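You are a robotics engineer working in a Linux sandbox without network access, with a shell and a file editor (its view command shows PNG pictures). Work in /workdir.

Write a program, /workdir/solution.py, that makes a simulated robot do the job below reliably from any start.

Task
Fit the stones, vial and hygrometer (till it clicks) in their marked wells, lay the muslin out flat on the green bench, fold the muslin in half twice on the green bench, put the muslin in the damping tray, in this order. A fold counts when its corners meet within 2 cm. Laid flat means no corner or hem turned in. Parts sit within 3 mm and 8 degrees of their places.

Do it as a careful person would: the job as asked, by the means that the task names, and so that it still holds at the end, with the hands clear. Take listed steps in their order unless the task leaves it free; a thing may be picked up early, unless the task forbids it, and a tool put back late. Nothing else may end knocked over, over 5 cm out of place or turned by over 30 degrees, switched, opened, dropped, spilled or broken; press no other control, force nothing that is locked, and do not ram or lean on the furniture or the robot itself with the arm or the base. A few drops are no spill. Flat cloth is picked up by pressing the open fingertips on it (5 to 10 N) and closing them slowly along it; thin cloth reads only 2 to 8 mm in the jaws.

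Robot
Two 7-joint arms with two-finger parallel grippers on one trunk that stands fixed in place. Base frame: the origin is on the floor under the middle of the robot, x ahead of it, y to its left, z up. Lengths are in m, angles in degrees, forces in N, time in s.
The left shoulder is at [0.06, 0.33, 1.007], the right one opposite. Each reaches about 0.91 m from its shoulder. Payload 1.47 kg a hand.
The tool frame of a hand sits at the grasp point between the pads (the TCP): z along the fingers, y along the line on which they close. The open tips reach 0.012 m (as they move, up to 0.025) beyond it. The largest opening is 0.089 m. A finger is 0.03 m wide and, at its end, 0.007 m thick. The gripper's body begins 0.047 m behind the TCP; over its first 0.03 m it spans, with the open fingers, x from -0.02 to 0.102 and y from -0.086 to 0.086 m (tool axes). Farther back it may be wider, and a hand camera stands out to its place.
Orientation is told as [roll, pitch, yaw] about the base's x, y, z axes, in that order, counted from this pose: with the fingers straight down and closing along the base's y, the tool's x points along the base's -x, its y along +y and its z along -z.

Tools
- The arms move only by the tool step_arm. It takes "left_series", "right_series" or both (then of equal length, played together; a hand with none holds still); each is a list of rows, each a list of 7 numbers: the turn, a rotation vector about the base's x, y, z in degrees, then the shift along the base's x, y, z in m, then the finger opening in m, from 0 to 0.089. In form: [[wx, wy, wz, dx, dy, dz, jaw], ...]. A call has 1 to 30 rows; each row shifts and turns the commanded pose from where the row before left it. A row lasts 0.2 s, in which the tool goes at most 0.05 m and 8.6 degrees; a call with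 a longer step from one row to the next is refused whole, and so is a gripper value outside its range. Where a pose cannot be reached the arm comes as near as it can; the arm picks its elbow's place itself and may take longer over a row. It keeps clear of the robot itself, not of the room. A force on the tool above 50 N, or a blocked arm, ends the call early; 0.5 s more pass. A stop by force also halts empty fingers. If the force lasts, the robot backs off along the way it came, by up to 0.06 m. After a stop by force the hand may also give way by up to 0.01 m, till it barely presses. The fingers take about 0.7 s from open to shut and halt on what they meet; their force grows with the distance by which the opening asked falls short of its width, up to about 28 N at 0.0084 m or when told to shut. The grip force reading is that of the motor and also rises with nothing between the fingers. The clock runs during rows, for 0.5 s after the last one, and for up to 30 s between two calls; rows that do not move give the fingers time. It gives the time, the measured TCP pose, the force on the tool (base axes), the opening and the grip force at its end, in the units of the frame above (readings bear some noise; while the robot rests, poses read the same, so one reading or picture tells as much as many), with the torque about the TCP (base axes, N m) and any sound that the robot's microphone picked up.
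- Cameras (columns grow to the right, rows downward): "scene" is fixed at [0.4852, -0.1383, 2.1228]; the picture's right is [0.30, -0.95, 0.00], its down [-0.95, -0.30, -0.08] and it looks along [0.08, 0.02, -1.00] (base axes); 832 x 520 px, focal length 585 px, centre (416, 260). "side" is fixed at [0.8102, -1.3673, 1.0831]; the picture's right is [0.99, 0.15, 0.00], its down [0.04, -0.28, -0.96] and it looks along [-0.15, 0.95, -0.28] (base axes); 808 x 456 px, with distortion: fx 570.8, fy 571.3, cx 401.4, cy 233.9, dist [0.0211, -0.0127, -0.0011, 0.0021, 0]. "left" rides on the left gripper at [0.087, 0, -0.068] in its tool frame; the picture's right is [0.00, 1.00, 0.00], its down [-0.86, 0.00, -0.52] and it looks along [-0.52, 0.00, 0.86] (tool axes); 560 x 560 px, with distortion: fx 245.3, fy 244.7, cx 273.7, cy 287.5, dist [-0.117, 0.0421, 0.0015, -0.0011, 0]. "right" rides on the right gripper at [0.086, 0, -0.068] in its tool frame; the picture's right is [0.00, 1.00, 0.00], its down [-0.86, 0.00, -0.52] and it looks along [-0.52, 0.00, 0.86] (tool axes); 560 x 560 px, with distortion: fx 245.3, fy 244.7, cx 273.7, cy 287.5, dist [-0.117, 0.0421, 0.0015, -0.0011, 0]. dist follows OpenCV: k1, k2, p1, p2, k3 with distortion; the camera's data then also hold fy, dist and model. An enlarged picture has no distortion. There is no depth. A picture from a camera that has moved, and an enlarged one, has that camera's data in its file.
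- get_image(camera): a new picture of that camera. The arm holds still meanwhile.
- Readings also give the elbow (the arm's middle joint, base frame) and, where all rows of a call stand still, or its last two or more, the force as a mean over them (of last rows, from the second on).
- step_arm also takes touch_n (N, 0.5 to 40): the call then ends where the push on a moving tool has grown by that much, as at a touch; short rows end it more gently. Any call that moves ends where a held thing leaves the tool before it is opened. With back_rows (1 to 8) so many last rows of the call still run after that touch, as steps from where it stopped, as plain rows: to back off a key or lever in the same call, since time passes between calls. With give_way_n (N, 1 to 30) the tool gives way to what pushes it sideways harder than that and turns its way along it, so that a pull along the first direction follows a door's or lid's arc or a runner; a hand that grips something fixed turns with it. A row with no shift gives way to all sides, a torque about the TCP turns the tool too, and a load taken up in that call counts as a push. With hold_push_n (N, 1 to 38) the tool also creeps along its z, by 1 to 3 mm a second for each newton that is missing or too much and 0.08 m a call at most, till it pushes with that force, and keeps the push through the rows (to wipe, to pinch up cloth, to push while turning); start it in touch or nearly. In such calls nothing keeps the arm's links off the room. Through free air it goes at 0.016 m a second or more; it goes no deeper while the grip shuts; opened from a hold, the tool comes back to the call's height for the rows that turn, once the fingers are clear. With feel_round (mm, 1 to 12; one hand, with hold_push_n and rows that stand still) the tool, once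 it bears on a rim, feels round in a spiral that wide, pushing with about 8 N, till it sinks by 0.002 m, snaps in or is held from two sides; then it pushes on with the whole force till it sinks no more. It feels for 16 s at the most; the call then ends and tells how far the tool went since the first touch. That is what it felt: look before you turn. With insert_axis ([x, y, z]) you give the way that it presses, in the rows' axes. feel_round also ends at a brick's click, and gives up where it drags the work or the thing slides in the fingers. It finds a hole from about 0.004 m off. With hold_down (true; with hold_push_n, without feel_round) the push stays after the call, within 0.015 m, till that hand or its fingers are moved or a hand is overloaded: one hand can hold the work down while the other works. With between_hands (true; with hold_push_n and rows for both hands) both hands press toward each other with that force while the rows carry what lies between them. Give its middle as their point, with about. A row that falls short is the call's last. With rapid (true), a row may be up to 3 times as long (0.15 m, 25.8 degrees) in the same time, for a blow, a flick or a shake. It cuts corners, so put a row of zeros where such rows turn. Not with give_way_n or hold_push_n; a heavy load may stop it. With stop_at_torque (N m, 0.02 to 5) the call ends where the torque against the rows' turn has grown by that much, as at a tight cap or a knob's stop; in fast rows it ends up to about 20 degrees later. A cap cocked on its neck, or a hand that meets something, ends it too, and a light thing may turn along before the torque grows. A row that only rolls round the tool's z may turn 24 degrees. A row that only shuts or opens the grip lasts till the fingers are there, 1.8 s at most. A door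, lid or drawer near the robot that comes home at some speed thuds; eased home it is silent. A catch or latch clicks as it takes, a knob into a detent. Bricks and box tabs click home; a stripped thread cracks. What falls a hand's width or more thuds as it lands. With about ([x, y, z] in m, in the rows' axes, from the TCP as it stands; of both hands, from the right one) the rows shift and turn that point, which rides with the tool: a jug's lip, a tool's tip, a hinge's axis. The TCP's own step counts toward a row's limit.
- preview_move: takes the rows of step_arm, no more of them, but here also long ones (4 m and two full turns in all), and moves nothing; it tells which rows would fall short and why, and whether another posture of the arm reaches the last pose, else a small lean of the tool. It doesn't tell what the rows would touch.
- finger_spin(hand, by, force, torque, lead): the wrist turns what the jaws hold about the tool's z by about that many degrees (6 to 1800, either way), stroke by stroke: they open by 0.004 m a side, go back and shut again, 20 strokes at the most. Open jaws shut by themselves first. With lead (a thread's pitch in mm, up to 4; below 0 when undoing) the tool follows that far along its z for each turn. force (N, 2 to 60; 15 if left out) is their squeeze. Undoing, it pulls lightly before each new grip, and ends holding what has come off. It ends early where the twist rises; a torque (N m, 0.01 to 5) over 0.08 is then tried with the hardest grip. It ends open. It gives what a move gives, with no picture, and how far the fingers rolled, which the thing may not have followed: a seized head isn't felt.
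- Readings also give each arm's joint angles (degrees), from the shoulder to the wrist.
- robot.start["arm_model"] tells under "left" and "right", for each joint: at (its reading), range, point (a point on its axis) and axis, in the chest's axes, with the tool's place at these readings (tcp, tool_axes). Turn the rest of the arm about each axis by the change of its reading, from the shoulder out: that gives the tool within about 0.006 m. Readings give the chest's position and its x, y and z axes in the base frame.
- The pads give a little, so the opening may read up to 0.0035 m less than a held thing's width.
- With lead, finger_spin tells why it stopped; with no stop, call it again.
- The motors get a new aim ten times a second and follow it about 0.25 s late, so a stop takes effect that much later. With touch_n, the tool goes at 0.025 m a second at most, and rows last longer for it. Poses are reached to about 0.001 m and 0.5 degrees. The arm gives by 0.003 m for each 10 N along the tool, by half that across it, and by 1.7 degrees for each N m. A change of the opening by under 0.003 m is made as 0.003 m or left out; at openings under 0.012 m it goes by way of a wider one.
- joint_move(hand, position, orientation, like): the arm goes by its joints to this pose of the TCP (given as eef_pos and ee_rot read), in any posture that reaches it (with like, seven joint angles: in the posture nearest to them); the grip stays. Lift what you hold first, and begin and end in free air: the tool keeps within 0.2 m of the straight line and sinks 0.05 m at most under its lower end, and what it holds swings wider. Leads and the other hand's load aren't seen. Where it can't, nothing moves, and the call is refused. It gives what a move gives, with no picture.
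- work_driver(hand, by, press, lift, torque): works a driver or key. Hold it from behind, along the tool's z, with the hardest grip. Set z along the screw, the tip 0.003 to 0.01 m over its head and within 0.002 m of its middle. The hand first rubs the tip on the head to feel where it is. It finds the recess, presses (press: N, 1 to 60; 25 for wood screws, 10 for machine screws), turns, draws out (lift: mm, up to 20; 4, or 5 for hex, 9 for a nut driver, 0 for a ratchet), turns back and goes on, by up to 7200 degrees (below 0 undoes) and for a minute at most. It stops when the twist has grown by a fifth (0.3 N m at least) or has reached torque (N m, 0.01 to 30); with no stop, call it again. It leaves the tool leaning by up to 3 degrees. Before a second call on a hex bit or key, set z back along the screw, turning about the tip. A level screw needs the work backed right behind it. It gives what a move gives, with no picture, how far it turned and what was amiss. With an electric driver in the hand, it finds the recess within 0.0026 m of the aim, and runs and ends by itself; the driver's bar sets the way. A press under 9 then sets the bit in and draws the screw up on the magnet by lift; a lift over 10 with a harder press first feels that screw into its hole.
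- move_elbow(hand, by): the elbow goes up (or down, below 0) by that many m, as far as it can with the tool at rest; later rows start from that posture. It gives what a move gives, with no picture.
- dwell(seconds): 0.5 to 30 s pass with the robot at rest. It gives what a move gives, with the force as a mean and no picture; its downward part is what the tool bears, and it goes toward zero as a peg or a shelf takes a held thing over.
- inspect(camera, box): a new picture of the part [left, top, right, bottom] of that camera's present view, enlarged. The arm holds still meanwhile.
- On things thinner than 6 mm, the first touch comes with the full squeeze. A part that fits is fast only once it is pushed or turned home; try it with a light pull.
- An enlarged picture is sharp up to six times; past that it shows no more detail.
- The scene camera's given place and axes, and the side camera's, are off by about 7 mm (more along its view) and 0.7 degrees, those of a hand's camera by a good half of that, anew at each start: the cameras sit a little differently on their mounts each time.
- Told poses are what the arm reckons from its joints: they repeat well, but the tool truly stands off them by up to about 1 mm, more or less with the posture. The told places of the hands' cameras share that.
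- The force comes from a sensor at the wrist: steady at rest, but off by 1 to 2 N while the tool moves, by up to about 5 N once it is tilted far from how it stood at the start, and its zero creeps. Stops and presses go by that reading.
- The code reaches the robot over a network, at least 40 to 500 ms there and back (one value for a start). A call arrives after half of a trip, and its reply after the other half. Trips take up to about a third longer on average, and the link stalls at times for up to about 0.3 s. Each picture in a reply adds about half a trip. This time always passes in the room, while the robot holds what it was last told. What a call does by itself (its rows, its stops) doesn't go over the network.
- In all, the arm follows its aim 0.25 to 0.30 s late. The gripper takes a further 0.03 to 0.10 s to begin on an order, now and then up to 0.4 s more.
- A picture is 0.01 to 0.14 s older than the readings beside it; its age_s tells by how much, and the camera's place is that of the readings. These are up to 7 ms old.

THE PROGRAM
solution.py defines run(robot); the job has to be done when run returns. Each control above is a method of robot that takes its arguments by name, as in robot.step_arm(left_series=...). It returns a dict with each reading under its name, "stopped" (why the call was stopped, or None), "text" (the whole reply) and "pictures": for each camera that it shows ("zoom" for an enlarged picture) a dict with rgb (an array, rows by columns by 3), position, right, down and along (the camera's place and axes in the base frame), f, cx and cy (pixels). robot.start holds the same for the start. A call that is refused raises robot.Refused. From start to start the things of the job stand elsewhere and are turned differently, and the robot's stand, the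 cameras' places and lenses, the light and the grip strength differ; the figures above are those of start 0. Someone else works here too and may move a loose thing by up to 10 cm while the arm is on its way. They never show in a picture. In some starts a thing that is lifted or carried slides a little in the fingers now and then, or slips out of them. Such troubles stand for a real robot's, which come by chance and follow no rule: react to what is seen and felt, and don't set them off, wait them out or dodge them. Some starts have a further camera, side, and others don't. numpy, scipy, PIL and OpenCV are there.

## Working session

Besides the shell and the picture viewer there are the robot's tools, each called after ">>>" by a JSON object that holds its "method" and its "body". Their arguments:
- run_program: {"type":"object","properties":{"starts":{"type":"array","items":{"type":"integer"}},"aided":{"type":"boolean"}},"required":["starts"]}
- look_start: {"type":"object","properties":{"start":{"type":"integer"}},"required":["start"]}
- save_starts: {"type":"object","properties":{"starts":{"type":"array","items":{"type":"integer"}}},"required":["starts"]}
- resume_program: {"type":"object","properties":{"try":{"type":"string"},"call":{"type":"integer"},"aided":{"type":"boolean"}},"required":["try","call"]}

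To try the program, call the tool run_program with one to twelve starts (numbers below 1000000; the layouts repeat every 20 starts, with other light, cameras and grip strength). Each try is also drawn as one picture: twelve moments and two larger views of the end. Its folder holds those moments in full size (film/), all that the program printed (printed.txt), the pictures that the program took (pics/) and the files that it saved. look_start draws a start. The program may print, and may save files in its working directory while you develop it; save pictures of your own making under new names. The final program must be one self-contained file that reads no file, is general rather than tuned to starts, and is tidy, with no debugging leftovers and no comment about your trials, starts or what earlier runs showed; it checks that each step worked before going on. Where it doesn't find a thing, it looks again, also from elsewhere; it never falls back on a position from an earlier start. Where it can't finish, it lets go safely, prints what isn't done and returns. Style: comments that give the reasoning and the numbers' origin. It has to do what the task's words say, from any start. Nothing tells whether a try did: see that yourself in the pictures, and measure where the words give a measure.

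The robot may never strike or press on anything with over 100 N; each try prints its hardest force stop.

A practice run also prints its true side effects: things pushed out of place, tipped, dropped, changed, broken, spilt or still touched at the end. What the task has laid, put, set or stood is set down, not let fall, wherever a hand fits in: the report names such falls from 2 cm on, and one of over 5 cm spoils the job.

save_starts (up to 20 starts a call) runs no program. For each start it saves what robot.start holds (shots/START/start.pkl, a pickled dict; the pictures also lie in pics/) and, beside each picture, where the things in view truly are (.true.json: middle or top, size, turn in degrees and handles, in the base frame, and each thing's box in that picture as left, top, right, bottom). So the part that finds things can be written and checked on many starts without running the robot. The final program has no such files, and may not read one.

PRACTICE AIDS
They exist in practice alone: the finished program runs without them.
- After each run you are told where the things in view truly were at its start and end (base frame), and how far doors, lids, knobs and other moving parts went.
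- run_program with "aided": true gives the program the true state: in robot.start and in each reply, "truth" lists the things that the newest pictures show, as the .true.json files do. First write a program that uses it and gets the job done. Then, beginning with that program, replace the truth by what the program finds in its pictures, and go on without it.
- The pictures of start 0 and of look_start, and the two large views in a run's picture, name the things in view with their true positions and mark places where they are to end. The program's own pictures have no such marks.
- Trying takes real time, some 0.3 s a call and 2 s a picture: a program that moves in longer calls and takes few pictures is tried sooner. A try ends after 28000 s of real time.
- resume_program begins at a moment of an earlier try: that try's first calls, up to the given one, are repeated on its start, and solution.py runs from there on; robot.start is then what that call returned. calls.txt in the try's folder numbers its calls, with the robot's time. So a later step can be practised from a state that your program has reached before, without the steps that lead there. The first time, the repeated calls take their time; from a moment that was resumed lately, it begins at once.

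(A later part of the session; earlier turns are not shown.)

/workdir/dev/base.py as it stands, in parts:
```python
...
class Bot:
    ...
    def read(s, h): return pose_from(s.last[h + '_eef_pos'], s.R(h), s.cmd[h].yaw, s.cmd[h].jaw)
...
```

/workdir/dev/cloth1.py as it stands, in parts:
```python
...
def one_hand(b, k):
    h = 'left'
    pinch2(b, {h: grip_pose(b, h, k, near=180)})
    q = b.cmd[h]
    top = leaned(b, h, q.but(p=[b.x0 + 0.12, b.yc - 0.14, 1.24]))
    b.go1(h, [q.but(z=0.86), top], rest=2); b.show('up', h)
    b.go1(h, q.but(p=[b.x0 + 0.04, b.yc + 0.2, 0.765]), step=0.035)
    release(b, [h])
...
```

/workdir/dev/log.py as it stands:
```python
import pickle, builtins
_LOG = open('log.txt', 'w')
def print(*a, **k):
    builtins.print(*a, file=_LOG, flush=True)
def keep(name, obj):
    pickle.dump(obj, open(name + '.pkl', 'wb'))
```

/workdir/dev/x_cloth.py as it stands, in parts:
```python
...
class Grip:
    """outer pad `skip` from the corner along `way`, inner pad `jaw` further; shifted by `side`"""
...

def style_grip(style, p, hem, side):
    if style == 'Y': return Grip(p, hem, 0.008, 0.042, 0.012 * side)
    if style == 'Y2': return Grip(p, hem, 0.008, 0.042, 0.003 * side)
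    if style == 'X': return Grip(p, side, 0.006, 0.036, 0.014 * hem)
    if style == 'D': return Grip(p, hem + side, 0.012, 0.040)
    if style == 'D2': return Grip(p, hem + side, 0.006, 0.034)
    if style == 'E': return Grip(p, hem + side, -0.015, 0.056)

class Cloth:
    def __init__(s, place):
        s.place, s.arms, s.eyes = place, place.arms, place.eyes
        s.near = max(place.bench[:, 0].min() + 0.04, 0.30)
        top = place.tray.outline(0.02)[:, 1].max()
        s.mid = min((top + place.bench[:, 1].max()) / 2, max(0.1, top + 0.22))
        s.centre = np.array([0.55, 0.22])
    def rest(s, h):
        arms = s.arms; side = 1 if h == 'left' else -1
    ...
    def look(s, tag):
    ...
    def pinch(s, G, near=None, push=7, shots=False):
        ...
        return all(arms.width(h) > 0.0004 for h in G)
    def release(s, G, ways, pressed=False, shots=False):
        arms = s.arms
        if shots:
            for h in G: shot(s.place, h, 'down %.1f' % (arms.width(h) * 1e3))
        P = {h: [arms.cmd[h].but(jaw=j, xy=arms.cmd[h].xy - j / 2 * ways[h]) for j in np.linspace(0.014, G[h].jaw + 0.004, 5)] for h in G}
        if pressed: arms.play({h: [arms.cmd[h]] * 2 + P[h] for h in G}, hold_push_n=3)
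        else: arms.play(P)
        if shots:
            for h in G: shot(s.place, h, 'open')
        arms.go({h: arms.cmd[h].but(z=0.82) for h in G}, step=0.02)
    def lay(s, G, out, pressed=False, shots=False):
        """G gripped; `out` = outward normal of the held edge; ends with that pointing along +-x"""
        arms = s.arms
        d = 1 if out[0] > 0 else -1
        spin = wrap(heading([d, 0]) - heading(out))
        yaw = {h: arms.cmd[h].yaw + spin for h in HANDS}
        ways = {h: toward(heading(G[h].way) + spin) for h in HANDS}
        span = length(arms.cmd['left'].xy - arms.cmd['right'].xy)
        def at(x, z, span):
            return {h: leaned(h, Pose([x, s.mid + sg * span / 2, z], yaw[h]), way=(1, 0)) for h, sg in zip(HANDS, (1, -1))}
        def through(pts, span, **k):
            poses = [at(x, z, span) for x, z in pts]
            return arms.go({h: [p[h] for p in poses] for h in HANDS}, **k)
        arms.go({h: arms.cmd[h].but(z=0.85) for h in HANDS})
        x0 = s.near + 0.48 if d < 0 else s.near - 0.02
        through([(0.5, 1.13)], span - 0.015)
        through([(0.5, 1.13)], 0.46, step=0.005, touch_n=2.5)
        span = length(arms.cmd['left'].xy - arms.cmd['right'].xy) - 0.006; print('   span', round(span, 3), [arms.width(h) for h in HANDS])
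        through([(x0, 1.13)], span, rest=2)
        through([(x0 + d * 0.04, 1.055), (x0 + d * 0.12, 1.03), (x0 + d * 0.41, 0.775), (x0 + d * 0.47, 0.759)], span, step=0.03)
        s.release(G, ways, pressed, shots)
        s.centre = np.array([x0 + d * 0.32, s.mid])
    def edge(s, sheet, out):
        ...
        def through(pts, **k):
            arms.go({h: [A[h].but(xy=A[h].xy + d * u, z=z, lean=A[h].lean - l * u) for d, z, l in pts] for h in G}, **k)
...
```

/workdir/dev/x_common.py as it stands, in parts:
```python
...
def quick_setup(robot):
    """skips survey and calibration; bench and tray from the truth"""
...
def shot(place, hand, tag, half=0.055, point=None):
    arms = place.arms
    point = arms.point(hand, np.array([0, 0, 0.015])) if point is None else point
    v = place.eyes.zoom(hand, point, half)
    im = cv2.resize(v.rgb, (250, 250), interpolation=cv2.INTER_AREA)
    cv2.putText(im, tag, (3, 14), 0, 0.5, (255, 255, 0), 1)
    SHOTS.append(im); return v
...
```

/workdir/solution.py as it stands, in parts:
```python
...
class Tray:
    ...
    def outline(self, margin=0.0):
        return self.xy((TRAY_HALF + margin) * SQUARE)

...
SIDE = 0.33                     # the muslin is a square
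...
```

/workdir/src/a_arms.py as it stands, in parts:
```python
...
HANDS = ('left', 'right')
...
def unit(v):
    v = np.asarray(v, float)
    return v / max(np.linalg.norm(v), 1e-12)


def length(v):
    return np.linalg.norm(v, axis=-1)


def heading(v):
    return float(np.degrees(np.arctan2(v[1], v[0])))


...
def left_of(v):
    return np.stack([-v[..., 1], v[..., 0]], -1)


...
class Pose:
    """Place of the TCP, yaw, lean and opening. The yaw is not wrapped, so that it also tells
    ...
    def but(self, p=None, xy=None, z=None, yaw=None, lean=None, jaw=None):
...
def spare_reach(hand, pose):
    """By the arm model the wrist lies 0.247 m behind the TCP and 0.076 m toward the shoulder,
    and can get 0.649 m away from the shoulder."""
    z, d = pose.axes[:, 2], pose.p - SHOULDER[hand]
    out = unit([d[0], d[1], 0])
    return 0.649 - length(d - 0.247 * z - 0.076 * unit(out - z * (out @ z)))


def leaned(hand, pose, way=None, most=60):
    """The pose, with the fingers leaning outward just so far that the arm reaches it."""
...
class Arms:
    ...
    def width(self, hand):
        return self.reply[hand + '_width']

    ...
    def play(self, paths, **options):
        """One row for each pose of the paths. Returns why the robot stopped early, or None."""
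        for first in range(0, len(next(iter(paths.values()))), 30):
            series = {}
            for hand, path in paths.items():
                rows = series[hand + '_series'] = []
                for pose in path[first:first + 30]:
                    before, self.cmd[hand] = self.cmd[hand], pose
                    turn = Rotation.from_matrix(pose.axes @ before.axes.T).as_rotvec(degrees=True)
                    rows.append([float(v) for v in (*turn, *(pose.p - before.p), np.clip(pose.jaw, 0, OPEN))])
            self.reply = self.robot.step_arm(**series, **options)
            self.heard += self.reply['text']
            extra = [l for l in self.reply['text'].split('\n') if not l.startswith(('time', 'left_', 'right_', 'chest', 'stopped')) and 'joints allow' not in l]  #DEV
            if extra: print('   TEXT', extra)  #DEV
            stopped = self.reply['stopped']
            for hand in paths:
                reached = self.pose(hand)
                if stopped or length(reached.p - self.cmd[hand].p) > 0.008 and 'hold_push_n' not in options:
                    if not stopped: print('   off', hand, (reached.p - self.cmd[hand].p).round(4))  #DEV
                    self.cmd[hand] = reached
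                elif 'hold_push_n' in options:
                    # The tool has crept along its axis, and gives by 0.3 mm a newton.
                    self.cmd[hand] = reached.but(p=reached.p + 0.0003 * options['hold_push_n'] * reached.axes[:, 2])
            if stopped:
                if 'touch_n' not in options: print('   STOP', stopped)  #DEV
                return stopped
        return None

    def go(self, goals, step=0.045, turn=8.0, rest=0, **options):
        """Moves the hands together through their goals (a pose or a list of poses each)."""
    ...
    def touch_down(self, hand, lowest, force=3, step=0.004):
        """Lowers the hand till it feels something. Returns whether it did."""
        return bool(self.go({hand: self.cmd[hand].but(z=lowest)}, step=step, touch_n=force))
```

View /workdir/v/a.png

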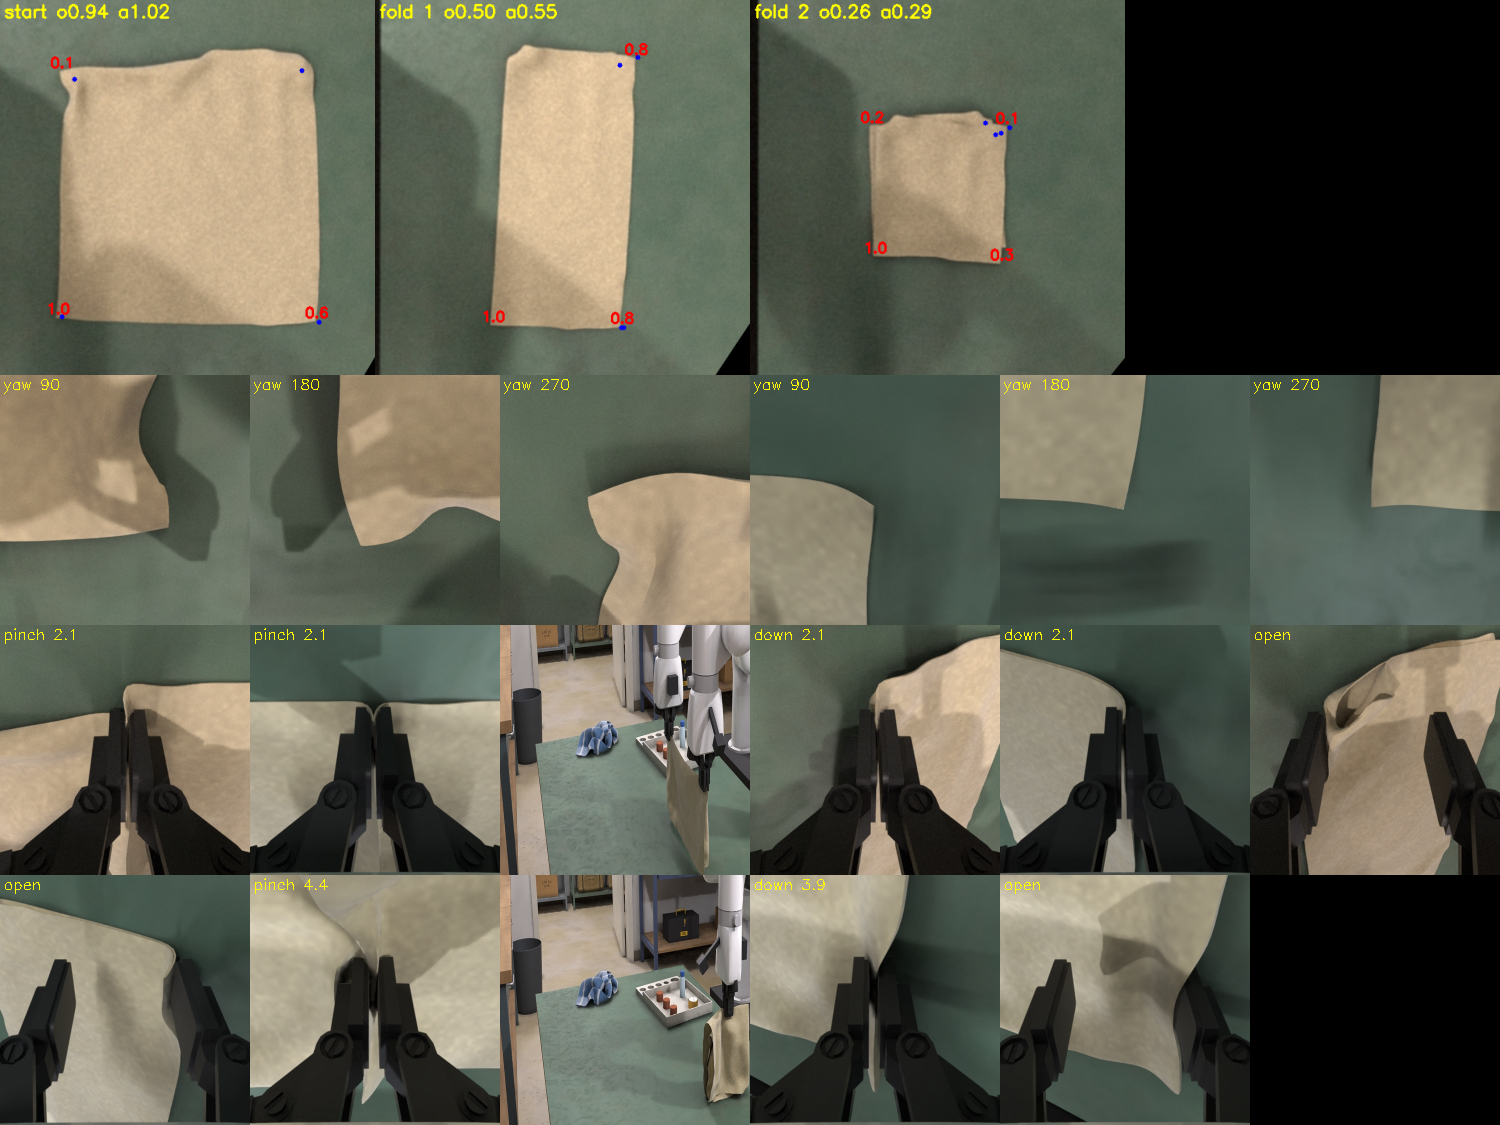

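```bash
cd /workdir; sed -n '/^def run/,$p' runs/006_start0/solution.py | cut -c1-200; grep -h "look[0-4] truth" runs/006_start*/log.txt | awk '{print $1, $(NF-1), $NF}' | paste - - - - -
```

```text
def run(robot):
    b = Bot(robot)
    T, c, u, v = setup(b)
    b.go(left=Pose([0.42,0.08,0.86],b.legal_yaw('left',[0.42,0.08],180,360),(0,0),0.089), right=Pose([0.62,-0.2,0.95],b.legal_yaw('right',[0.62,-0.2],180,360),(0,0),0.089))
    for h in HANDS: calibrate(b,h)
    mid=np.array([*(c+0.135*v),0.755]); views=[]
    az=b.azimuth('right',mid)
    for psi,H,off in ((180,0.25,(0,0)),(90,0.18,(0,0)),(30,0.25,(0,0)),(120,0.3,(0.08,0.08)),(210,0.3,(-0.08,-0.08)),(300,0.2,(0,0))):
        b.go1('right',aim(b,'right',mid+[*off,H],mid,az+psi),step=0.048)
        views.append((picture(b,'right').__dict__,picture(b,'right',[110,40,440,370]).__dict__,b.R('right'),b.last['right_eef_pos']))
    keep('tray',dict(views=views,truth=T,shift=b.shift))
    centre=np.array(T['muslin']['centre'][:2])
    for rnd in range(5):
        c,K,area=look(b,centre,f'look{rnd}')
        best=None
        for kl in K:
            for kr in K:
                d=np.linalg.norm(kl['p']-kr['p']); ang=heading(kl['p']-kr['p'])
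                if d<0.2 or not 10<ang<150: continue
                if min(slack(b,h,grip_pose(b,h,k)) for h,k in(('left',kl),('right',kr)))<0.005: continue
                s=kl['score']+kr['score']+kl['score']*kr['score']*2*np.exp(-((d-0.33)/0.04)**2)-(d>0.4)+0.3*min(d,0.3)
                if best is None or s>best[0]: best=(s,kl,kr,d)
        print('round',rnd,'area %.4f'%area,[(k['p'].round(3).tolist(),round(k['ang']),round(k['score'],2)) for k in K], best and best[3])
        if rnd==4: dbg_save(b); break
        if best:
            dbg_save(b,best[1:3]); two_hand(b,best[1],best[2]); centre=np.array([b.x0+0.18,b.yc])
        else:
            k=max(K,key=lambda k:k['score']); dbg_save(b,[k]); one_hand(b,k); centre=np.array([b.x0+0.1,b.yc+0.02])
look0 0.21 0.802	look1 0.37 0.778	look2 0.8 0.756	look3 0.81 0.748	look4 0.67 0.762
look0 0.16 0.807	look1 0.29 0.791	look2 0.68 0.767	look3 0.85 0.752	look4 0.24 0.785
look0 0.23 0.785	look1 0.32 0.77	look2 0.6 0.759	look3 0.74 0.766	look4 0.94 0.75
look0 0.15 0.8	look1 0.39 0.776	look2 0.69 0.76	look3 0.75 0.755	look4 0.75 0.763
look0 0.15 0.796	look1 0.54 0.762	look2 0.59 0.775	look3 0.46 0.753	look4 0.77 0.759
look0 0.19 0.785	look1 0.27 0.789	look2 0.28 0.776	look3 0.63 0.771	look4 0.84 0.751
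look0 0.18 0.796	look1 0.33 0.788	look2 0.37 0.779	look3 0.64 0.767	look4 0.46 0.765
look0 0.16 0.804	look1 0.31 0.772	look2 0.46 0.76	look3 0.54 0.77	look4 0.61 0.763
```

```bash
cd /workdir; python3 - <<'EOF'
import json,glob
T=[]
for s in range(20):
    things=[t for f in glob.glob(f'shots/{s}/pics/*.true.json') for t in json.load(open(f))['things']]
    tr=[t for t in things if t['name']=='damping tray'][0]; b=[t for t in things if t['name']=='green bench'][0]; m=[t for t in things if t['name']=='muslin'][0]
    T.append(tr['centre'][:2]); print(s, tr['centre'][:2], tr['yaw'], 'bench near %.2f left %.2f'%(b['top'][0]-.39,b['top'][1]+.59), m['centre'][:2])
open('dev/x_common.py','a').write('\nLAYOUTS = np.array(%s)\ndef layout(place): return int(np.argmin(length(LAYOUTS - place.tray.centre)))\n'%T)
EOF
python3 - <<'EOF'
p='/workdir/src/a_arms.py'; s=open(p).read()
s=s.replace("""            stopped = self.reply['stopped']
""","""            stopped = self.reply['stopped']
            open('joints.txt', 'a').write('%.1f %s\\n' % (self.reply['time'], '  |  '.join('%s y%.0f l%s %s' % (self.cmd[h].p.round(2), self.cmd[h].yaw, self.cmd[h].lean.round(), np.round(self.reply[h + '_joint angles']).astype(int).tolist()) for h in HANDS)))  #DEV
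""")
open(p,'w').write(s)
p='/workdir/dev/x_cloth.py'; s=open(p).read()
a=s.index("def style_grip"); b=s.index("class Cloth")
s=s[:a]+'''def style_grip(style, p, hem, side):
    if style == 'Y': return Grip(p, hem, 0.008, 0.042, 0.014 * side)
    if style == 'X': return Grip(p, side, 0.008, 0.042, 0.016 * hem)
    if style == 'XL': return Grip(p, side, 0.02, 0.05, 0.016 * hem)
    if style == 'D': return Grip(p, hem + side, 0.018, 0.048)
    if style == 'E': return Grip(p, hem + side, 0.0, 0.056)

'''+s[b:]
a=s.index("    def release(s"); b=s.index("    def lay(s")
s=s[:a]+'''    def release(s, G, ways, pressed=False, shots=False, smooth=None):
        arms = s.arms
        if shots:
            for h in G: shot(s.place, h, 'down %.1f' % (arms.width(h) * 1e3))
        if pressed:
            for h in G: arms.touch_down(h, arms.cmd[h].z - 0.015, force=2.5)
        P = {h: [arms.cmd[h].but(jaw=j, xy=arms.cmd[h].xy - j / 2 * ways[h]) for j in np.linspace(0.014, G[h].jaw + 0.004, 6)] for h in G}
        if pressed:
            if smooth: P = {h: P[h] + [P[h][-1].but(xy=P[h][-1].xy + u * smooth[h]) for u in np.linspace(0.2, 1, 5)] for h in G}
            arms.play({h: [arms.cmd[h]] * 2 + P[h] for h in G}, hold_push_n=4)
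        else: arms.play(P)
        if shots:
            for h in G: shot(s.place, h, 'open')
        arms.go({h: arms.cmd[h].but(z=0.82) for h in G}, step=0.02)
'''+s[b:]
s=s.replace("def lay(s, G, out, pressed=False, shots=False):","def lay(s, G, out, pressed=False, shots=False, smooth=None):")
s=s.replace("x0 = s.near + 0.48 if d < 0 else s.near - 0.02","x0 = max(s.near, 0.34) + 0.43 if d < 0 else s.near - 0.01")
s=s.replace("""through([(x0 + d * 0.04, 1.055), (x0 + d * 0.12, 1.03), (x0 + d * 0.41, 0.775), (x0 + d * 0.47, 0.759)], span, step=0.03)
        s.release(G, ways, pressed, shots)
        s.centre = np.array([x0 + d * 0.32, s.mid])""","""through([(x0 + d * 0.03, 1.055), (x0 + d * 0.09, 1.025), (x0 + d * 0.36, 0.80), (x0 + d * 0.41, 0.778), (x0 + d * 0.42, 0.762)], span, step=0.03)
        s.release(G, ways, pressed, shots, smooth and {h: np.array([d * smooth[0], sg * smooth[1]]) for h, sg in zip(HANDS, (1, -1))})
        s.centre = np.array([x0 + d * 0.28, s.mid])""")
s+='''    def one_hand(s, c):
        arms = s.arms; h = 'left'; G = {h: Grip(c.p, c.inward, 0.0, 0.056)}
        if not s.pinch(G): return s.release(G, {h: G[h].way})
        q = arms.cmd[h].but(lean=(0, 0))
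        arms.go({h: [q.but(z=0.86), leaned(h, q.but(p=[s.near + 0.22, s.mid - 0.14, 1.24]))]}, rest=2)
        arms.go({h: q.but(p=[s.near + 0.14, s.mid + 0.2, 0.765])}, step=0.035)
        s.release(G, {h: np.zeros(2)}); s.centre = np.array([s.near + 0.18, s.mid + 0.02])
    def round(s, sheet, style, **k):
        best = None
        for a in sheet.corners:
            for b in sheet.corners:
                d = length(a.p - b.p)
                if d < 0.2 or not 20 < heading(a.p - b.p) < 145: continue
                if min(spare_reach(h, leaned(h, Pose([*c.p, 0.755], 0), most=15)) for h, c in zip(HANDS, (a, b))) < 0.005: continue
                score = a.score + b.score + a.score * b.score * 2 * np.exp(-((d - SIDE) / 0.04) ** 2) - (d > 0.4) + 0.3 * min(d, 0.3)
                if best is None or score > best[0]: best = (score, a, b, d)
        if best is None:
            s.one_hand(max(sheet.corners, key=lambda c: c.score)); return 'one'
        _, a, b, d = best
        hem = unit(b.p - a.p); side = left_of(hem) * np.sign(left_of(hem) @ (sheet.outline.mean(0) - a.p))
        fine = sheet.area > 0.6 * SIDE ** 2 and 0.27 < d < 0.36 and min(a.inward @ unit(hem + side), b.inward @ unit(side - hem)) > 0.9
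        if fine: G = {'left': style_grip(style, a.p, hem, side), 'right': style_grip(style, b.p, -hem, side)}
        else: G = {h: Grip(c.p, c.inward, 0.0, 0.056) for h, c in zip(HANDS, (a, b))}
        if not s.pinch(G, near={'left': 250, 'right': 110} if not (fine and style == 'Y') else None):
            s.release(G, {h: G[h].way for h in G}); return 'miss'
        s.lay(G, -side, **(k if fine else {}))
        return (style if fine else 'rough') + ('>' if side[0] < 0 else '<')
'''
open(p,'w').write(s)
EOF
cat > dev/x5.py <<'EOF'

def run(robot):
    import traceback
    try:
        place = quick_setup(robot); c = Cloth(place)
        style, k = [('X', dict(pressed=True, smooth=(0.02, 0.012))), ('XL', dict(pressed=True, smooth=(0.02, 0.012))), ('D', dict(pressed=True, smooth=(0.015, 0.015))), ('Y', dict(pressed=True, smooth=(0.01, 0.015)))][layout(place) % 4]
        tag = 'start'
        for r in range(8):
            sh = c.look(tag)
            if r == 7: break
            tag = c.round(sh, style, **k)
    except Exception:
        print(traceback.format_exc())
EOF
cat dev/log.py src/[a-g]_*.py dev/x_common.py dev/x_cloth.py dev/x5.py > solution.py; python3 -c "import ast;ast.parse(open('solution.py').read())"
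```

```text
0 [0.473, -0.455] -3.0 bench near 0.29 left 0.41 [0.637, 0.291]
1 [0.417, -0.452] -1.0 bench near 0.19 left 0.41 [0.603, 0.324]
2 [0.374, -0.443] -172.0 bench near 0.19 left 0.41 [0.534, 0.27]
3 [0.383, -0.423] -22.0 bench near 0.19 left 0.41 [0.52, 0.327]
4 [0.398, -0.531] -9.0 bench near 0.24 left 0.36 [0.543, 0.252]
5 [0.411, -0.387] -176.0 bench near 0.19 left 0.46 [0.573, 0.356]
6 [0.469, -0.233] -89.0 bench near 0.29 left 0.51 [0.619, 0.326]
7 [0.39, -0.42] 163.0 bench near 0.19 left 0.41 [0.6, 0.27]
8 [0.374, -0.465] 19.0 bench near 0.19 left 0.41 [0.589, 0.273]
9 [0.467, -0.307] 57.0 bench near 0.24 left 0.46 [0.578, 0.359]
10 [0.421, -0.522] 7.0 bench near 0.19 left 0.36 [0.532, 0.191]
11 [0.342, -0.477] -172.0 bench near 0.19 left 0.36 [0.562, 0.201]
12 [0.431, -0.475] -1.0 bench near 0.19 left 0.41 [0.507, 0.242]
13 [0.435, -0.273] -164.0 bench near 0.24 left 0.46 [0.633, 0.373]
14 [0.369, -0.479] -168.0 bench near 0.19 left 0.36 [0.623, 0.28]
15 [0.499, -0.283] 99.0 bench near 0.24 left 0.46 [0.613, 0.293]
16 [0.413, -0.336] 161.0 bench near 0.19 left 0.41 [0.638, 0.257]
17 [0.5, -0.389] -82.0 bench near 0.29 left 0.36 [0.63, 0.257]
18 [0.449, -0.397] 159.0 bench near 0.19 left 0.36 [0.539, 0.19]
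19 [0.474, -0.303] -84.0 bench near 0.24 left 0.46 [0.538, 0.326]
```

>>> {"method": "run_program", "body": {"starts": [0,1,2,3,4,5,6,7], "aided": true}}

```text
start 0: the program ran to its end; ended at 268 s after 134 calls; force stops 0; side effects: none; picture: runs/017_start0/film.png
truly, at the start (base frame, m): damping tray middle [0.473, -0.455, 0.745], turned -3.0 degrees; clay stone middle [0.413, -0.562, 0.749], turned 177.0 degrees; clay stone middle [0.416, -0.494, 0.749], turned 177.0 degrees; clay stone middle [0.419, -0.427, 0.749], turned 177.0 degrees; water vial middle [0.528, -0.458, 0.774], turned 177.0 degrees; hygrometer middle [0.523, -0.558, 0.748], turned -3.0 degrees; muslin middle [0.637, 0.291, 0.752], its own corners [[0.654, 0.315, 0.734], [0.727, 0.339, 0.746], [0.583, 0.263, 0.768], [0.489, 0.279, 0.734]], 21% lying open; green bench top [0.68, -0.18, 0.73], turned -90.0 degrees; damper top [0.471, -0.498, 0.737], turned -3.0 degrees
truly, at the end (base frame, m): damping tray middle [0.473, -0.455, 0.745], turned -3.0 degrees; clay stone middle [0.413, -0.562, 0.749], turned 177.0 degrees; clay stone middle [0.416, -0.494, 0.749], turned 177.0 degrees; clay stone middle [0.419, -0.427, 0.749], turned 177.0 degrees; water vial middle [0.528, -0.458, 0.774], turned 177.0 degrees; hygrometer middle [0.523, -0.558, 0.748], turned -3.0 degrees; muslin middle [0.641, 0.063, 0.732], its own corners [[0.495, -0.108, 0.743], [0.477, 0.203, 0.731], [0.776, 0.238, 0.736], [0.718, -0.081, 0.734]], 82% lying open; green bench top [0.68, -0.18, 0.73], turned -90.0 degrees; damper top [0.471, -0.498, 0.737], turned -3.0 degrees

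start 1: the program ran to its end; ended at 285 s after 141 calls; force stops 0; side effects: none; picture: runs/017_start1/film.png
truly, at the start (base frame, m): damping tray middle [0.417, -0.452, 0.745], turned -1.0 degrees; clay stone middle [0.361, -0.561, 0.749], turned 179.0 degrees; clay stone middle [0.362, -0.493, 0.749], turned 179.0 degrees; clay stone middle [0.363, -0.425, 0.749], turned 179.0 degrees; water vial middle [0.472, -0.453, 0.774], turned 179.0 degrees; hygrometer middle [0.471, -0.553, 0.748], turned -1.0 degrees; muslin middle [0.603, 0.324, 0.752], its own corners [[0.617, 0.384, 0.731], [0.698, 0.328, 0.743], [0.575, 0.279, 0.753], [0.521, 0.374, 0.731]], 16% lying open; green bench top [0.58, -0.18, 0.73], turned -90.0 degrees; damper top [0.417, -0.495, 0.737], turned -1.0 degrees
truly, at the end (base frame, m): damping tray middle [0.417, -0.452, 0.745], turned -1.0 degrees; clay stone middle [0.361, -0.561, 0.749], turned 179.0 degrees; clay stone middle [0.362, -0.493, 0.749], turned 179.0 degrees; clay stone middle [0.363, -0.425, 0.749], turned 179.0 degrees; water vial middle [0.472, -0.453, 0.774], turned 179.0 degrees; hygrometer middle [0.471, -0.553, 0.748], turned -1.0 degrees; muslin middle [0.609, 0.076, 0.731], its own corners [[0.46, -0.092, 0.742], [0.687, -0.099, 0.731], [0.696, 0.254, 0.733], [0.457, 0.232, 0.731]], 83% lying open; green bench top [0.58, -0.18, 0.73], turned -90.0 degrees; damper top [0.417, -0.495, 0.737], turned -1.0 degrees

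start 2: the program ran to its end; ended at 267 s after 126 calls; force stops 0; side effects: none; picture: runs/017_start2/film.png
truly, at the start (base frame, m): damping tray middle [0.374, -0.443, 0.745], turned -172.0 degrees; clay stone middle [0.414, -0.327, 0.749], turned 8.0 degrees; clay stone middle [0.423, -0.394, 0.749], turned 8.0 degrees; clay stone middle [0.432, -0.461, 0.749], turned 8.0 degrees; water vial middle [0.319, -0.45, 0.774], turned 8.0 degrees; hygrometer middle [0.306, -0.351, 0.748], turned -172.0 degrees; muslin middle [0.534, 0.27, 0.747], its own corners [[0.589, 0.259, 0.731], [0.632, 0.229, 0.74], [0.479, 0.326, 0.746], [0.42, 0.321, 0.731]], 23% lying open; green bench top [0.58, -0.18, 0.73], turned -90.0 degrees; damper top [0.368, -0.4, 0.737], turned -172.0 degrees; filter flannel middle [0.675, -0.653, 0.75], its own corners [[0.663, -0.658, 0.731], [0.598, -0.74, 0.74], [0.628, -0.741, 0.771], [0.797, -0.591, 0.731]], 26% lying open
truly, at the end (base frame, m): damping tray middle [0.374, -0.443, 0.745], turned -172.0 degrees; clay stone middle [0.414, -0.327, 0.749], turned 8.0 degrees; clay stone middle [0.423, -0.394, 0.749], turned 8.0 degrees; clay stone middle [0.432, -0.461, 0.749], turned 8.0 degrees; water vial middle [0.319, -0.45, 0.774], turned 8.0 degrees; hygrometer middle [0.306, -0.351, 0.748], turned -172.0 degrees; muslin middle [0.675, 0.092, 0.734], its own corners [[0.737, -0.128, 0.755], [0.543, 0.085, 0.736], [0.746, 0.287, 0.747], [0.566, 0.115, 0.731]], 44% lying open; green bench top [0.58, -0.18, 0.73], turned -90.0 degrees; damper top [0.368, -0.4, 0.737], turned -172.0 degrees

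start 3: the program ran to its end; ended at 294 s after 132 calls; force stops 0; side effects: none; picture: runs/017_start3/film.png
truly, at the start (base frame, m): damping tray middle [0.383, -0.423, 0.745], turned -22.0 degrees; clay stone middle [0.292, -0.505, 0.749], turned 158.0 degrees; clay stone middle [0.317, -0.442, 0.749], turned 158.0 degrees; clay stone middle [0.342, -0.379, 0.749], turned 158.0 degrees; water vial middle [0.435, -0.443, 0.774], turned 158.0 degrees; hygrometer middle [0.398, -0.536, 0.748], turned -22.0 degrees; muslin middle [0.52, 0.327, 0.753], its own corners [[0.535, 0.359, 0.737], [0.61, 0.338, 0.753], [0.448, 0.284, 0.757], [0.379, 0.327, 0.733]], 15% lying open; green bench top [0.58, -0.18, 0.73], turned -90.0 degrees; damper top [0.368, -0.463, 0.737], turned -22.0 degrees
truly, at the end (base frame, m): damping tray middle [0.383, -0.423, 0.745], turned -22.0 degrees; clay stone middle [0.292, -0.505, 0.749], turned 158.0 degrees; clay stone middle [0.317, -0.442, 0.749], turned 158.0 degrees; clay stone middle [0.342, -0.379, 0.749], turned 158.0 degrees; water vial middle [0.435, -0.443, 0.774], turned 158.0 degrees; hygrometer middle [0.398, -0.536, 0.748], turned -22.0 degrees; muslin middle [0.575, 0.091, 0.731], its own corners [[0.744, -0.075, 0.731], [0.423, -0.056, 0.748], [0.413, 0.26, 0.731], [0.737, 0.268, 0.738]], 96% lying open; green bench top [0.58, -0.18, 0.73], turned -90.0 degrees; damper top [0.368, -0.463, 0.737], turned -22.0 degrees

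start 4: the program ran to its end; ended at 39 s after 23 calls; force stops 0; side effects: wj muslin is still touched; picture: runs/017_start4/film.png
truly, at the start (base frame, m): damping tray middle [0.398, -0.531, 0.745], turned -9.0 degrees; clay stone middle [0.327, -0.631, 0.749], turned 171.0 degrees; clay stone middle [0.338, -0.564, 0.749], turned 171.0 degrees; clay stone middle [0.348, -0.497, 0.749], turned 171.0 degrees; water vial middle [0.453, -0.539, 0.774], turned 171.0 degrees; hygrometer middle [0.438, -0.638, 0.748], turned -9.0 degrees; muslin middle [0.543, 0.252, 0.755], its own corners [[0.557, 0.299, 0.731], [0.63, 0.301, 0.748], [0.492, 0.199, 0.755], [0.406, 0.273, 0.731]], 15% lying open; green bench top [0.63, -0.23, 0.73], turned -90.0 degrees; damper top [0.392, -0.573, 0.737], turned -9.0 degrees; filter flannel middle [0.725, -0.703, 0.75], its own corners [[0.713, -0.708, 0.731], [0.648, -0.79, 0.74], [0.678, -0.791, 0.771], [0.847, -0.641, 0.731]], 26% lying open
truly, at the end (base frame, m): damping tray middle [0.398, -0.531, 0.745], turned -9.0 degrees; clay stone middle [0.327, -0.631, 0.749], turned 171.0 degrees; clay stone middle [0.338, -0.564, 0.749], turned 171.0 degrees; clay stone middle [0.348, -0.497, 0.749], turned 171.0 degrees; water vial middle [0.453, -0.539, 0.774], turned 171.0 degrees; hygrometer middle [0.438, -0.638, 0.748], turned -9.0 degrees; muslin middle [0.518, 0.22, 0.792], its own corners [[0.58, 0.324, 0.731], [0.643, 0.274, 0.737], [0.48, 0.15, 0.874], [0.416, 0.235, 0.802]], 21% lying open; green bench top [0.63, -0.23, 0.73], turned -90.0 degrees; damper top [0.392, -0.573, 0.737], turned -9.0 degrees; cork tip stand middle [0.785, 0.025, 0.568], turned 90.0 degrees

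start 5: the program ran to its end; ended at 314 s after 139 calls; force stops 0; side effects: none; picture: runs/017_start5/film.png
truly, at the start (base frame, m): damping tray middle [0.411, -0.387, 0.745], turned -176.0 degrees; clay stone middle [0.459, -0.274, 0.749], turned 4.0 degrees; clay stone middle [0.463, -0.342, 0.749], turned 4.0 degrees; clay stone middle [0.467, -0.41, 0.749], turned 4.0 degrees; water vial middle [0.356, -0.391, 0.774], turned 4.0 degrees; hygrometer middle [0.35, -0.291, 0.748], turned -176.0 degrees; muslin middle [0.573, 0.356, 0.751], its own corners [[0.574, 0.389, 0.734], [0.631, 0.44, 0.75], [0.501, 0.337, 0.741], [0.445, 0.294, 0.732]], 19% lying open; green bench top [0.58, -0.13, 0.73], turned -90.0 degrees; damper top [0.408, -0.344, 0.737], turned -176.0 degrees
truly, at the end (base frame, m): damping tray middle [0.411, -0.387, 0.745], turned -176.0 degrees; clay stone middle [0.459, -0.274, 0.749], turned 4.0 degrees; clay stone middle [0.463, -0.342, 0.749], turned 4.0 degrees; clay stone middle [0.467, -0.41, 0.749], turned 4.0 degrees; water vial middle [0.356, -0.391, 0.774], turned 4.0 degrees; hygrometer middle [0.35, -0.291, 0.748], turned -176.0 degrees; muslin middle [0.621, 0.126, 0.735], its own corners [[0.738, -0.05, 0.731], [0.739, 0.212, 0.731], [0.542, 0.32, 0.731], [0.462, 0.023, 0.734]], 74% lying open; green bench top [0.58, -0.13, 0.73], turned -90.0 degrees; damper top [0.408, -0.344, 0.737], turned -176.0 degrees

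start 6: the program ran to its end; ended at 273 s after 107 calls; force stops 0; side effects: none; picture: runs/017_start6/film.png
truly, at the start (base frame, m): damping tray middle [0.469, -0.233, 0.745], turned -89.0 degrees; clay stone middle [0.358, -0.18, 0.749], turned 91.0 degrees; clay stone middle [0.426, -0.178, 0.749], turned 91.0 degrees; clay stone middle [0.493, -0.177, 0.749], turned 91.0 degrees; water vial middle [0.47, -0.288, 0.774], turned 91.0 degrees; hygrometer middle [0.37, -0.29, 0.748], turned -89.0 degrees; muslin middle [0.619, 0.326, 0.752], its own corners [[0.662, 0.345, 0.731], [0.721, 0.341, 0.749], [0.565, 0.32, 0.745], [0.517, 0.315, 0.731]], 18% lying open; green bench top [0.68, -0.08, 0.73], turned -90.0 degrees; damper top [0.426, -0.233, 0.737], turned -89.0 degrees
truly, at the end (base frame, m): damping tray middle [0.469, -0.233, 0.745], turned -89.0 degrees; clay stone middle [0.358, -0.18, 0.749], turned 91.0 degrees; clay stone middle [0.426, -0.178, 0.749], turned 91.0 degrees; clay stone middle [0.493, -0.177, 0.749], turned 91.0 degrees; water vial middle [0.47, -0.288, 0.774], turned 91.0 degrees; hygrometer middle [0.37, -0.29, 0.748], turned -89.0 degrees; muslin middle [0.663, 0.332, 0.746], its own corners [[0.694, 0.35, 0.731], [0.702, 0.351, 0.743], [0.593, 0.356, 0.732], [0.531, 0.296, 0.732]], 20% lying open; green bench top [0.68, -0.08, 0.73], turned -90.0 degrees; damper top [0.426, -0.233, 0.737], turned -89.0 degrees

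start 7: the program ran to its end; ended at 269 s after 133 calls; force stops 0; side effects: none; picture: runs/017_start7/film.png
truly, at the start (base frame, m): damping tray middle [0.39, -0.42, 0.745], turned 163.0 degrees; clay stone middle [0.475, -0.331, 0.749], turned -17.0 degrees; clay stone middle [0.455, -0.396, 0.749], turned -17.0 degrees; clay stone middle [0.435, -0.461, 0.749], turned -17.0 degrees; water vial middle [0.337, -0.404, 0.774], turned -17.0 degrees; hygrometer middle [0.367, -0.308, 0.748], turned 163.0 degrees; muslin middle [0.6, 0.27, 0.755], its own corners [[0.639, 0.279, 0.731], [0.686, 0.296, 0.753], [0.534, 0.265, 0.779], [0.457, 0.288, 0.731]], 16% lying open; green bench top [0.58, -0.18, 0.73], turned -90.0 degrees; damper top [0.403, -0.379, 0.737], turned 163.0 degrees
truly, at the end (base frame, m): damping tray middle [0.39, -0.42, 0.745], turned 163.0 degrees; clay stone middle [0.475, -0.331, 0.749], turned -17.0 degrees; clay stone middle [0.455, -0.396, 0.749], turned -17.0 degrees; clay stone middle [0.435, -0.461, 0.749], turned -17.0 degrees; water vial middle [0.337, -0.404, 0.774], turned -17.0 degrees; hygrometer middle [0.367, -0.308, 0.748], turned 163.0 degrees; muslin middle [0.562, 0.088, 0.731], its own corners [[0.4, -0.08, 0.733], [0.728, -0.082, 0.731], [0.732, 0.265, 0.731], [0.405, 0.252, 0.737]], 97% lying open; green bench top [0.58, -0.18, 0.73], turned -90.0 degrees; damper top [0.403, -0.379, 0.737], turned 163.0 degrees
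```

```bash
cd /workdir; cat > dev/rows.py <<'EOF'
import sys, cv2, numpy as np
# rows.py out size plans.png... : one row per run
out, size = sys.argv[1], int(sys.argv[2]); R=[]
for f in sys.argv[3:]:
    im=cv2.imread(f)
    if im is None: continue
    T=[im[i:i+375,j:j+375] for i in range(0,im.shape[0],375) for j in range(0,1500,375)]
    R.append([cv2.resize(t,(size,size),interpolation=cv2.INTER_AREA) for t in T if t.any()])
n=max(map(len,R)); cv2.imwrite(out,np.vstack([np.hstack(r+[r[0]*0]*(n-len(r))) for r in R]))
EOF
python3 dev/rows.py v/a.png 235 runs/017_start{0,1,5,2,6,3,7}/plans.png; tail -8 runs/017_start4/log.txt | cut -c1-200; grep -h -E "TEXT|STOP" runs/017_start*/log.txt | sed 's/[0-9.]\+/N/g' | sort | uniq -c | sort -rn | cut -c1-200; grep -c unwound runs/017_start*/log.txt | paste -sd' '
```

```text
                 ~~~~~~~~~~~~~~~~~~~^^^^^^^^^^^^^^^^^^^^^
           ~~~~~~~~~~~~^^
Refused: row 1 steps farther than a row can; nothing moved

     43    TEXT ['right hand out of reach, approached as far as the arm can: row N (row N: the arm is stretched; short by N m and N degrees)']
      4    TEXT ['left hand out of reach, approached as far as the arm can: row N (row N: joint N at its end (N is at the shoulder); short by N m and N degrees)']
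      2    TEXT ['the left wrist leant on something, up to N N']
      2    TEXT ['left hand out of reach, approached as far as the arm can: row N (row N: the arm is stretched; short by N m and N degrees)', 'right hand out of reach, approached as far as the arm can
      1    TEXT ['the right wrist leant on something, up to N N']
      1    TEXT ['the left wrist leant on something, up to N N', 'stops so far: N']
      1    TEXT ['left hand out of reach, approached as far as the arm can: row N (row N: the arm would meet the other arm; short by N m and N degrees)', 'the left wrist leant on something, up to N N'
      1    TEXT ['left hand out of reach, approached as far as the arm can: row N (row N: the arm would meet the other arm; short by N m and N degrees)', 'stops so far: N']
      1    TEXT ['left hand out of reach, approached as far as the arm can: row N (row N: the arm would meet the other arm; short by N m and N degrees)', 'right hand out of reach, approached as far as
      1    STOP stopped in row N (left hand): the arm was blocked (hand on the other arm); the commanded pose is now the measured one
runs/017_start0/log.txt:1 runs/017_start1/log.txt:0 runs/017_start2/log.txt:2 runs/017_start3/log.txt:1 runs/017_start4/log.txt:0 runs/017_start5/log.txt:3 runs/017_start6/log.txt:1 runs/017_start7/log.txt:0
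```

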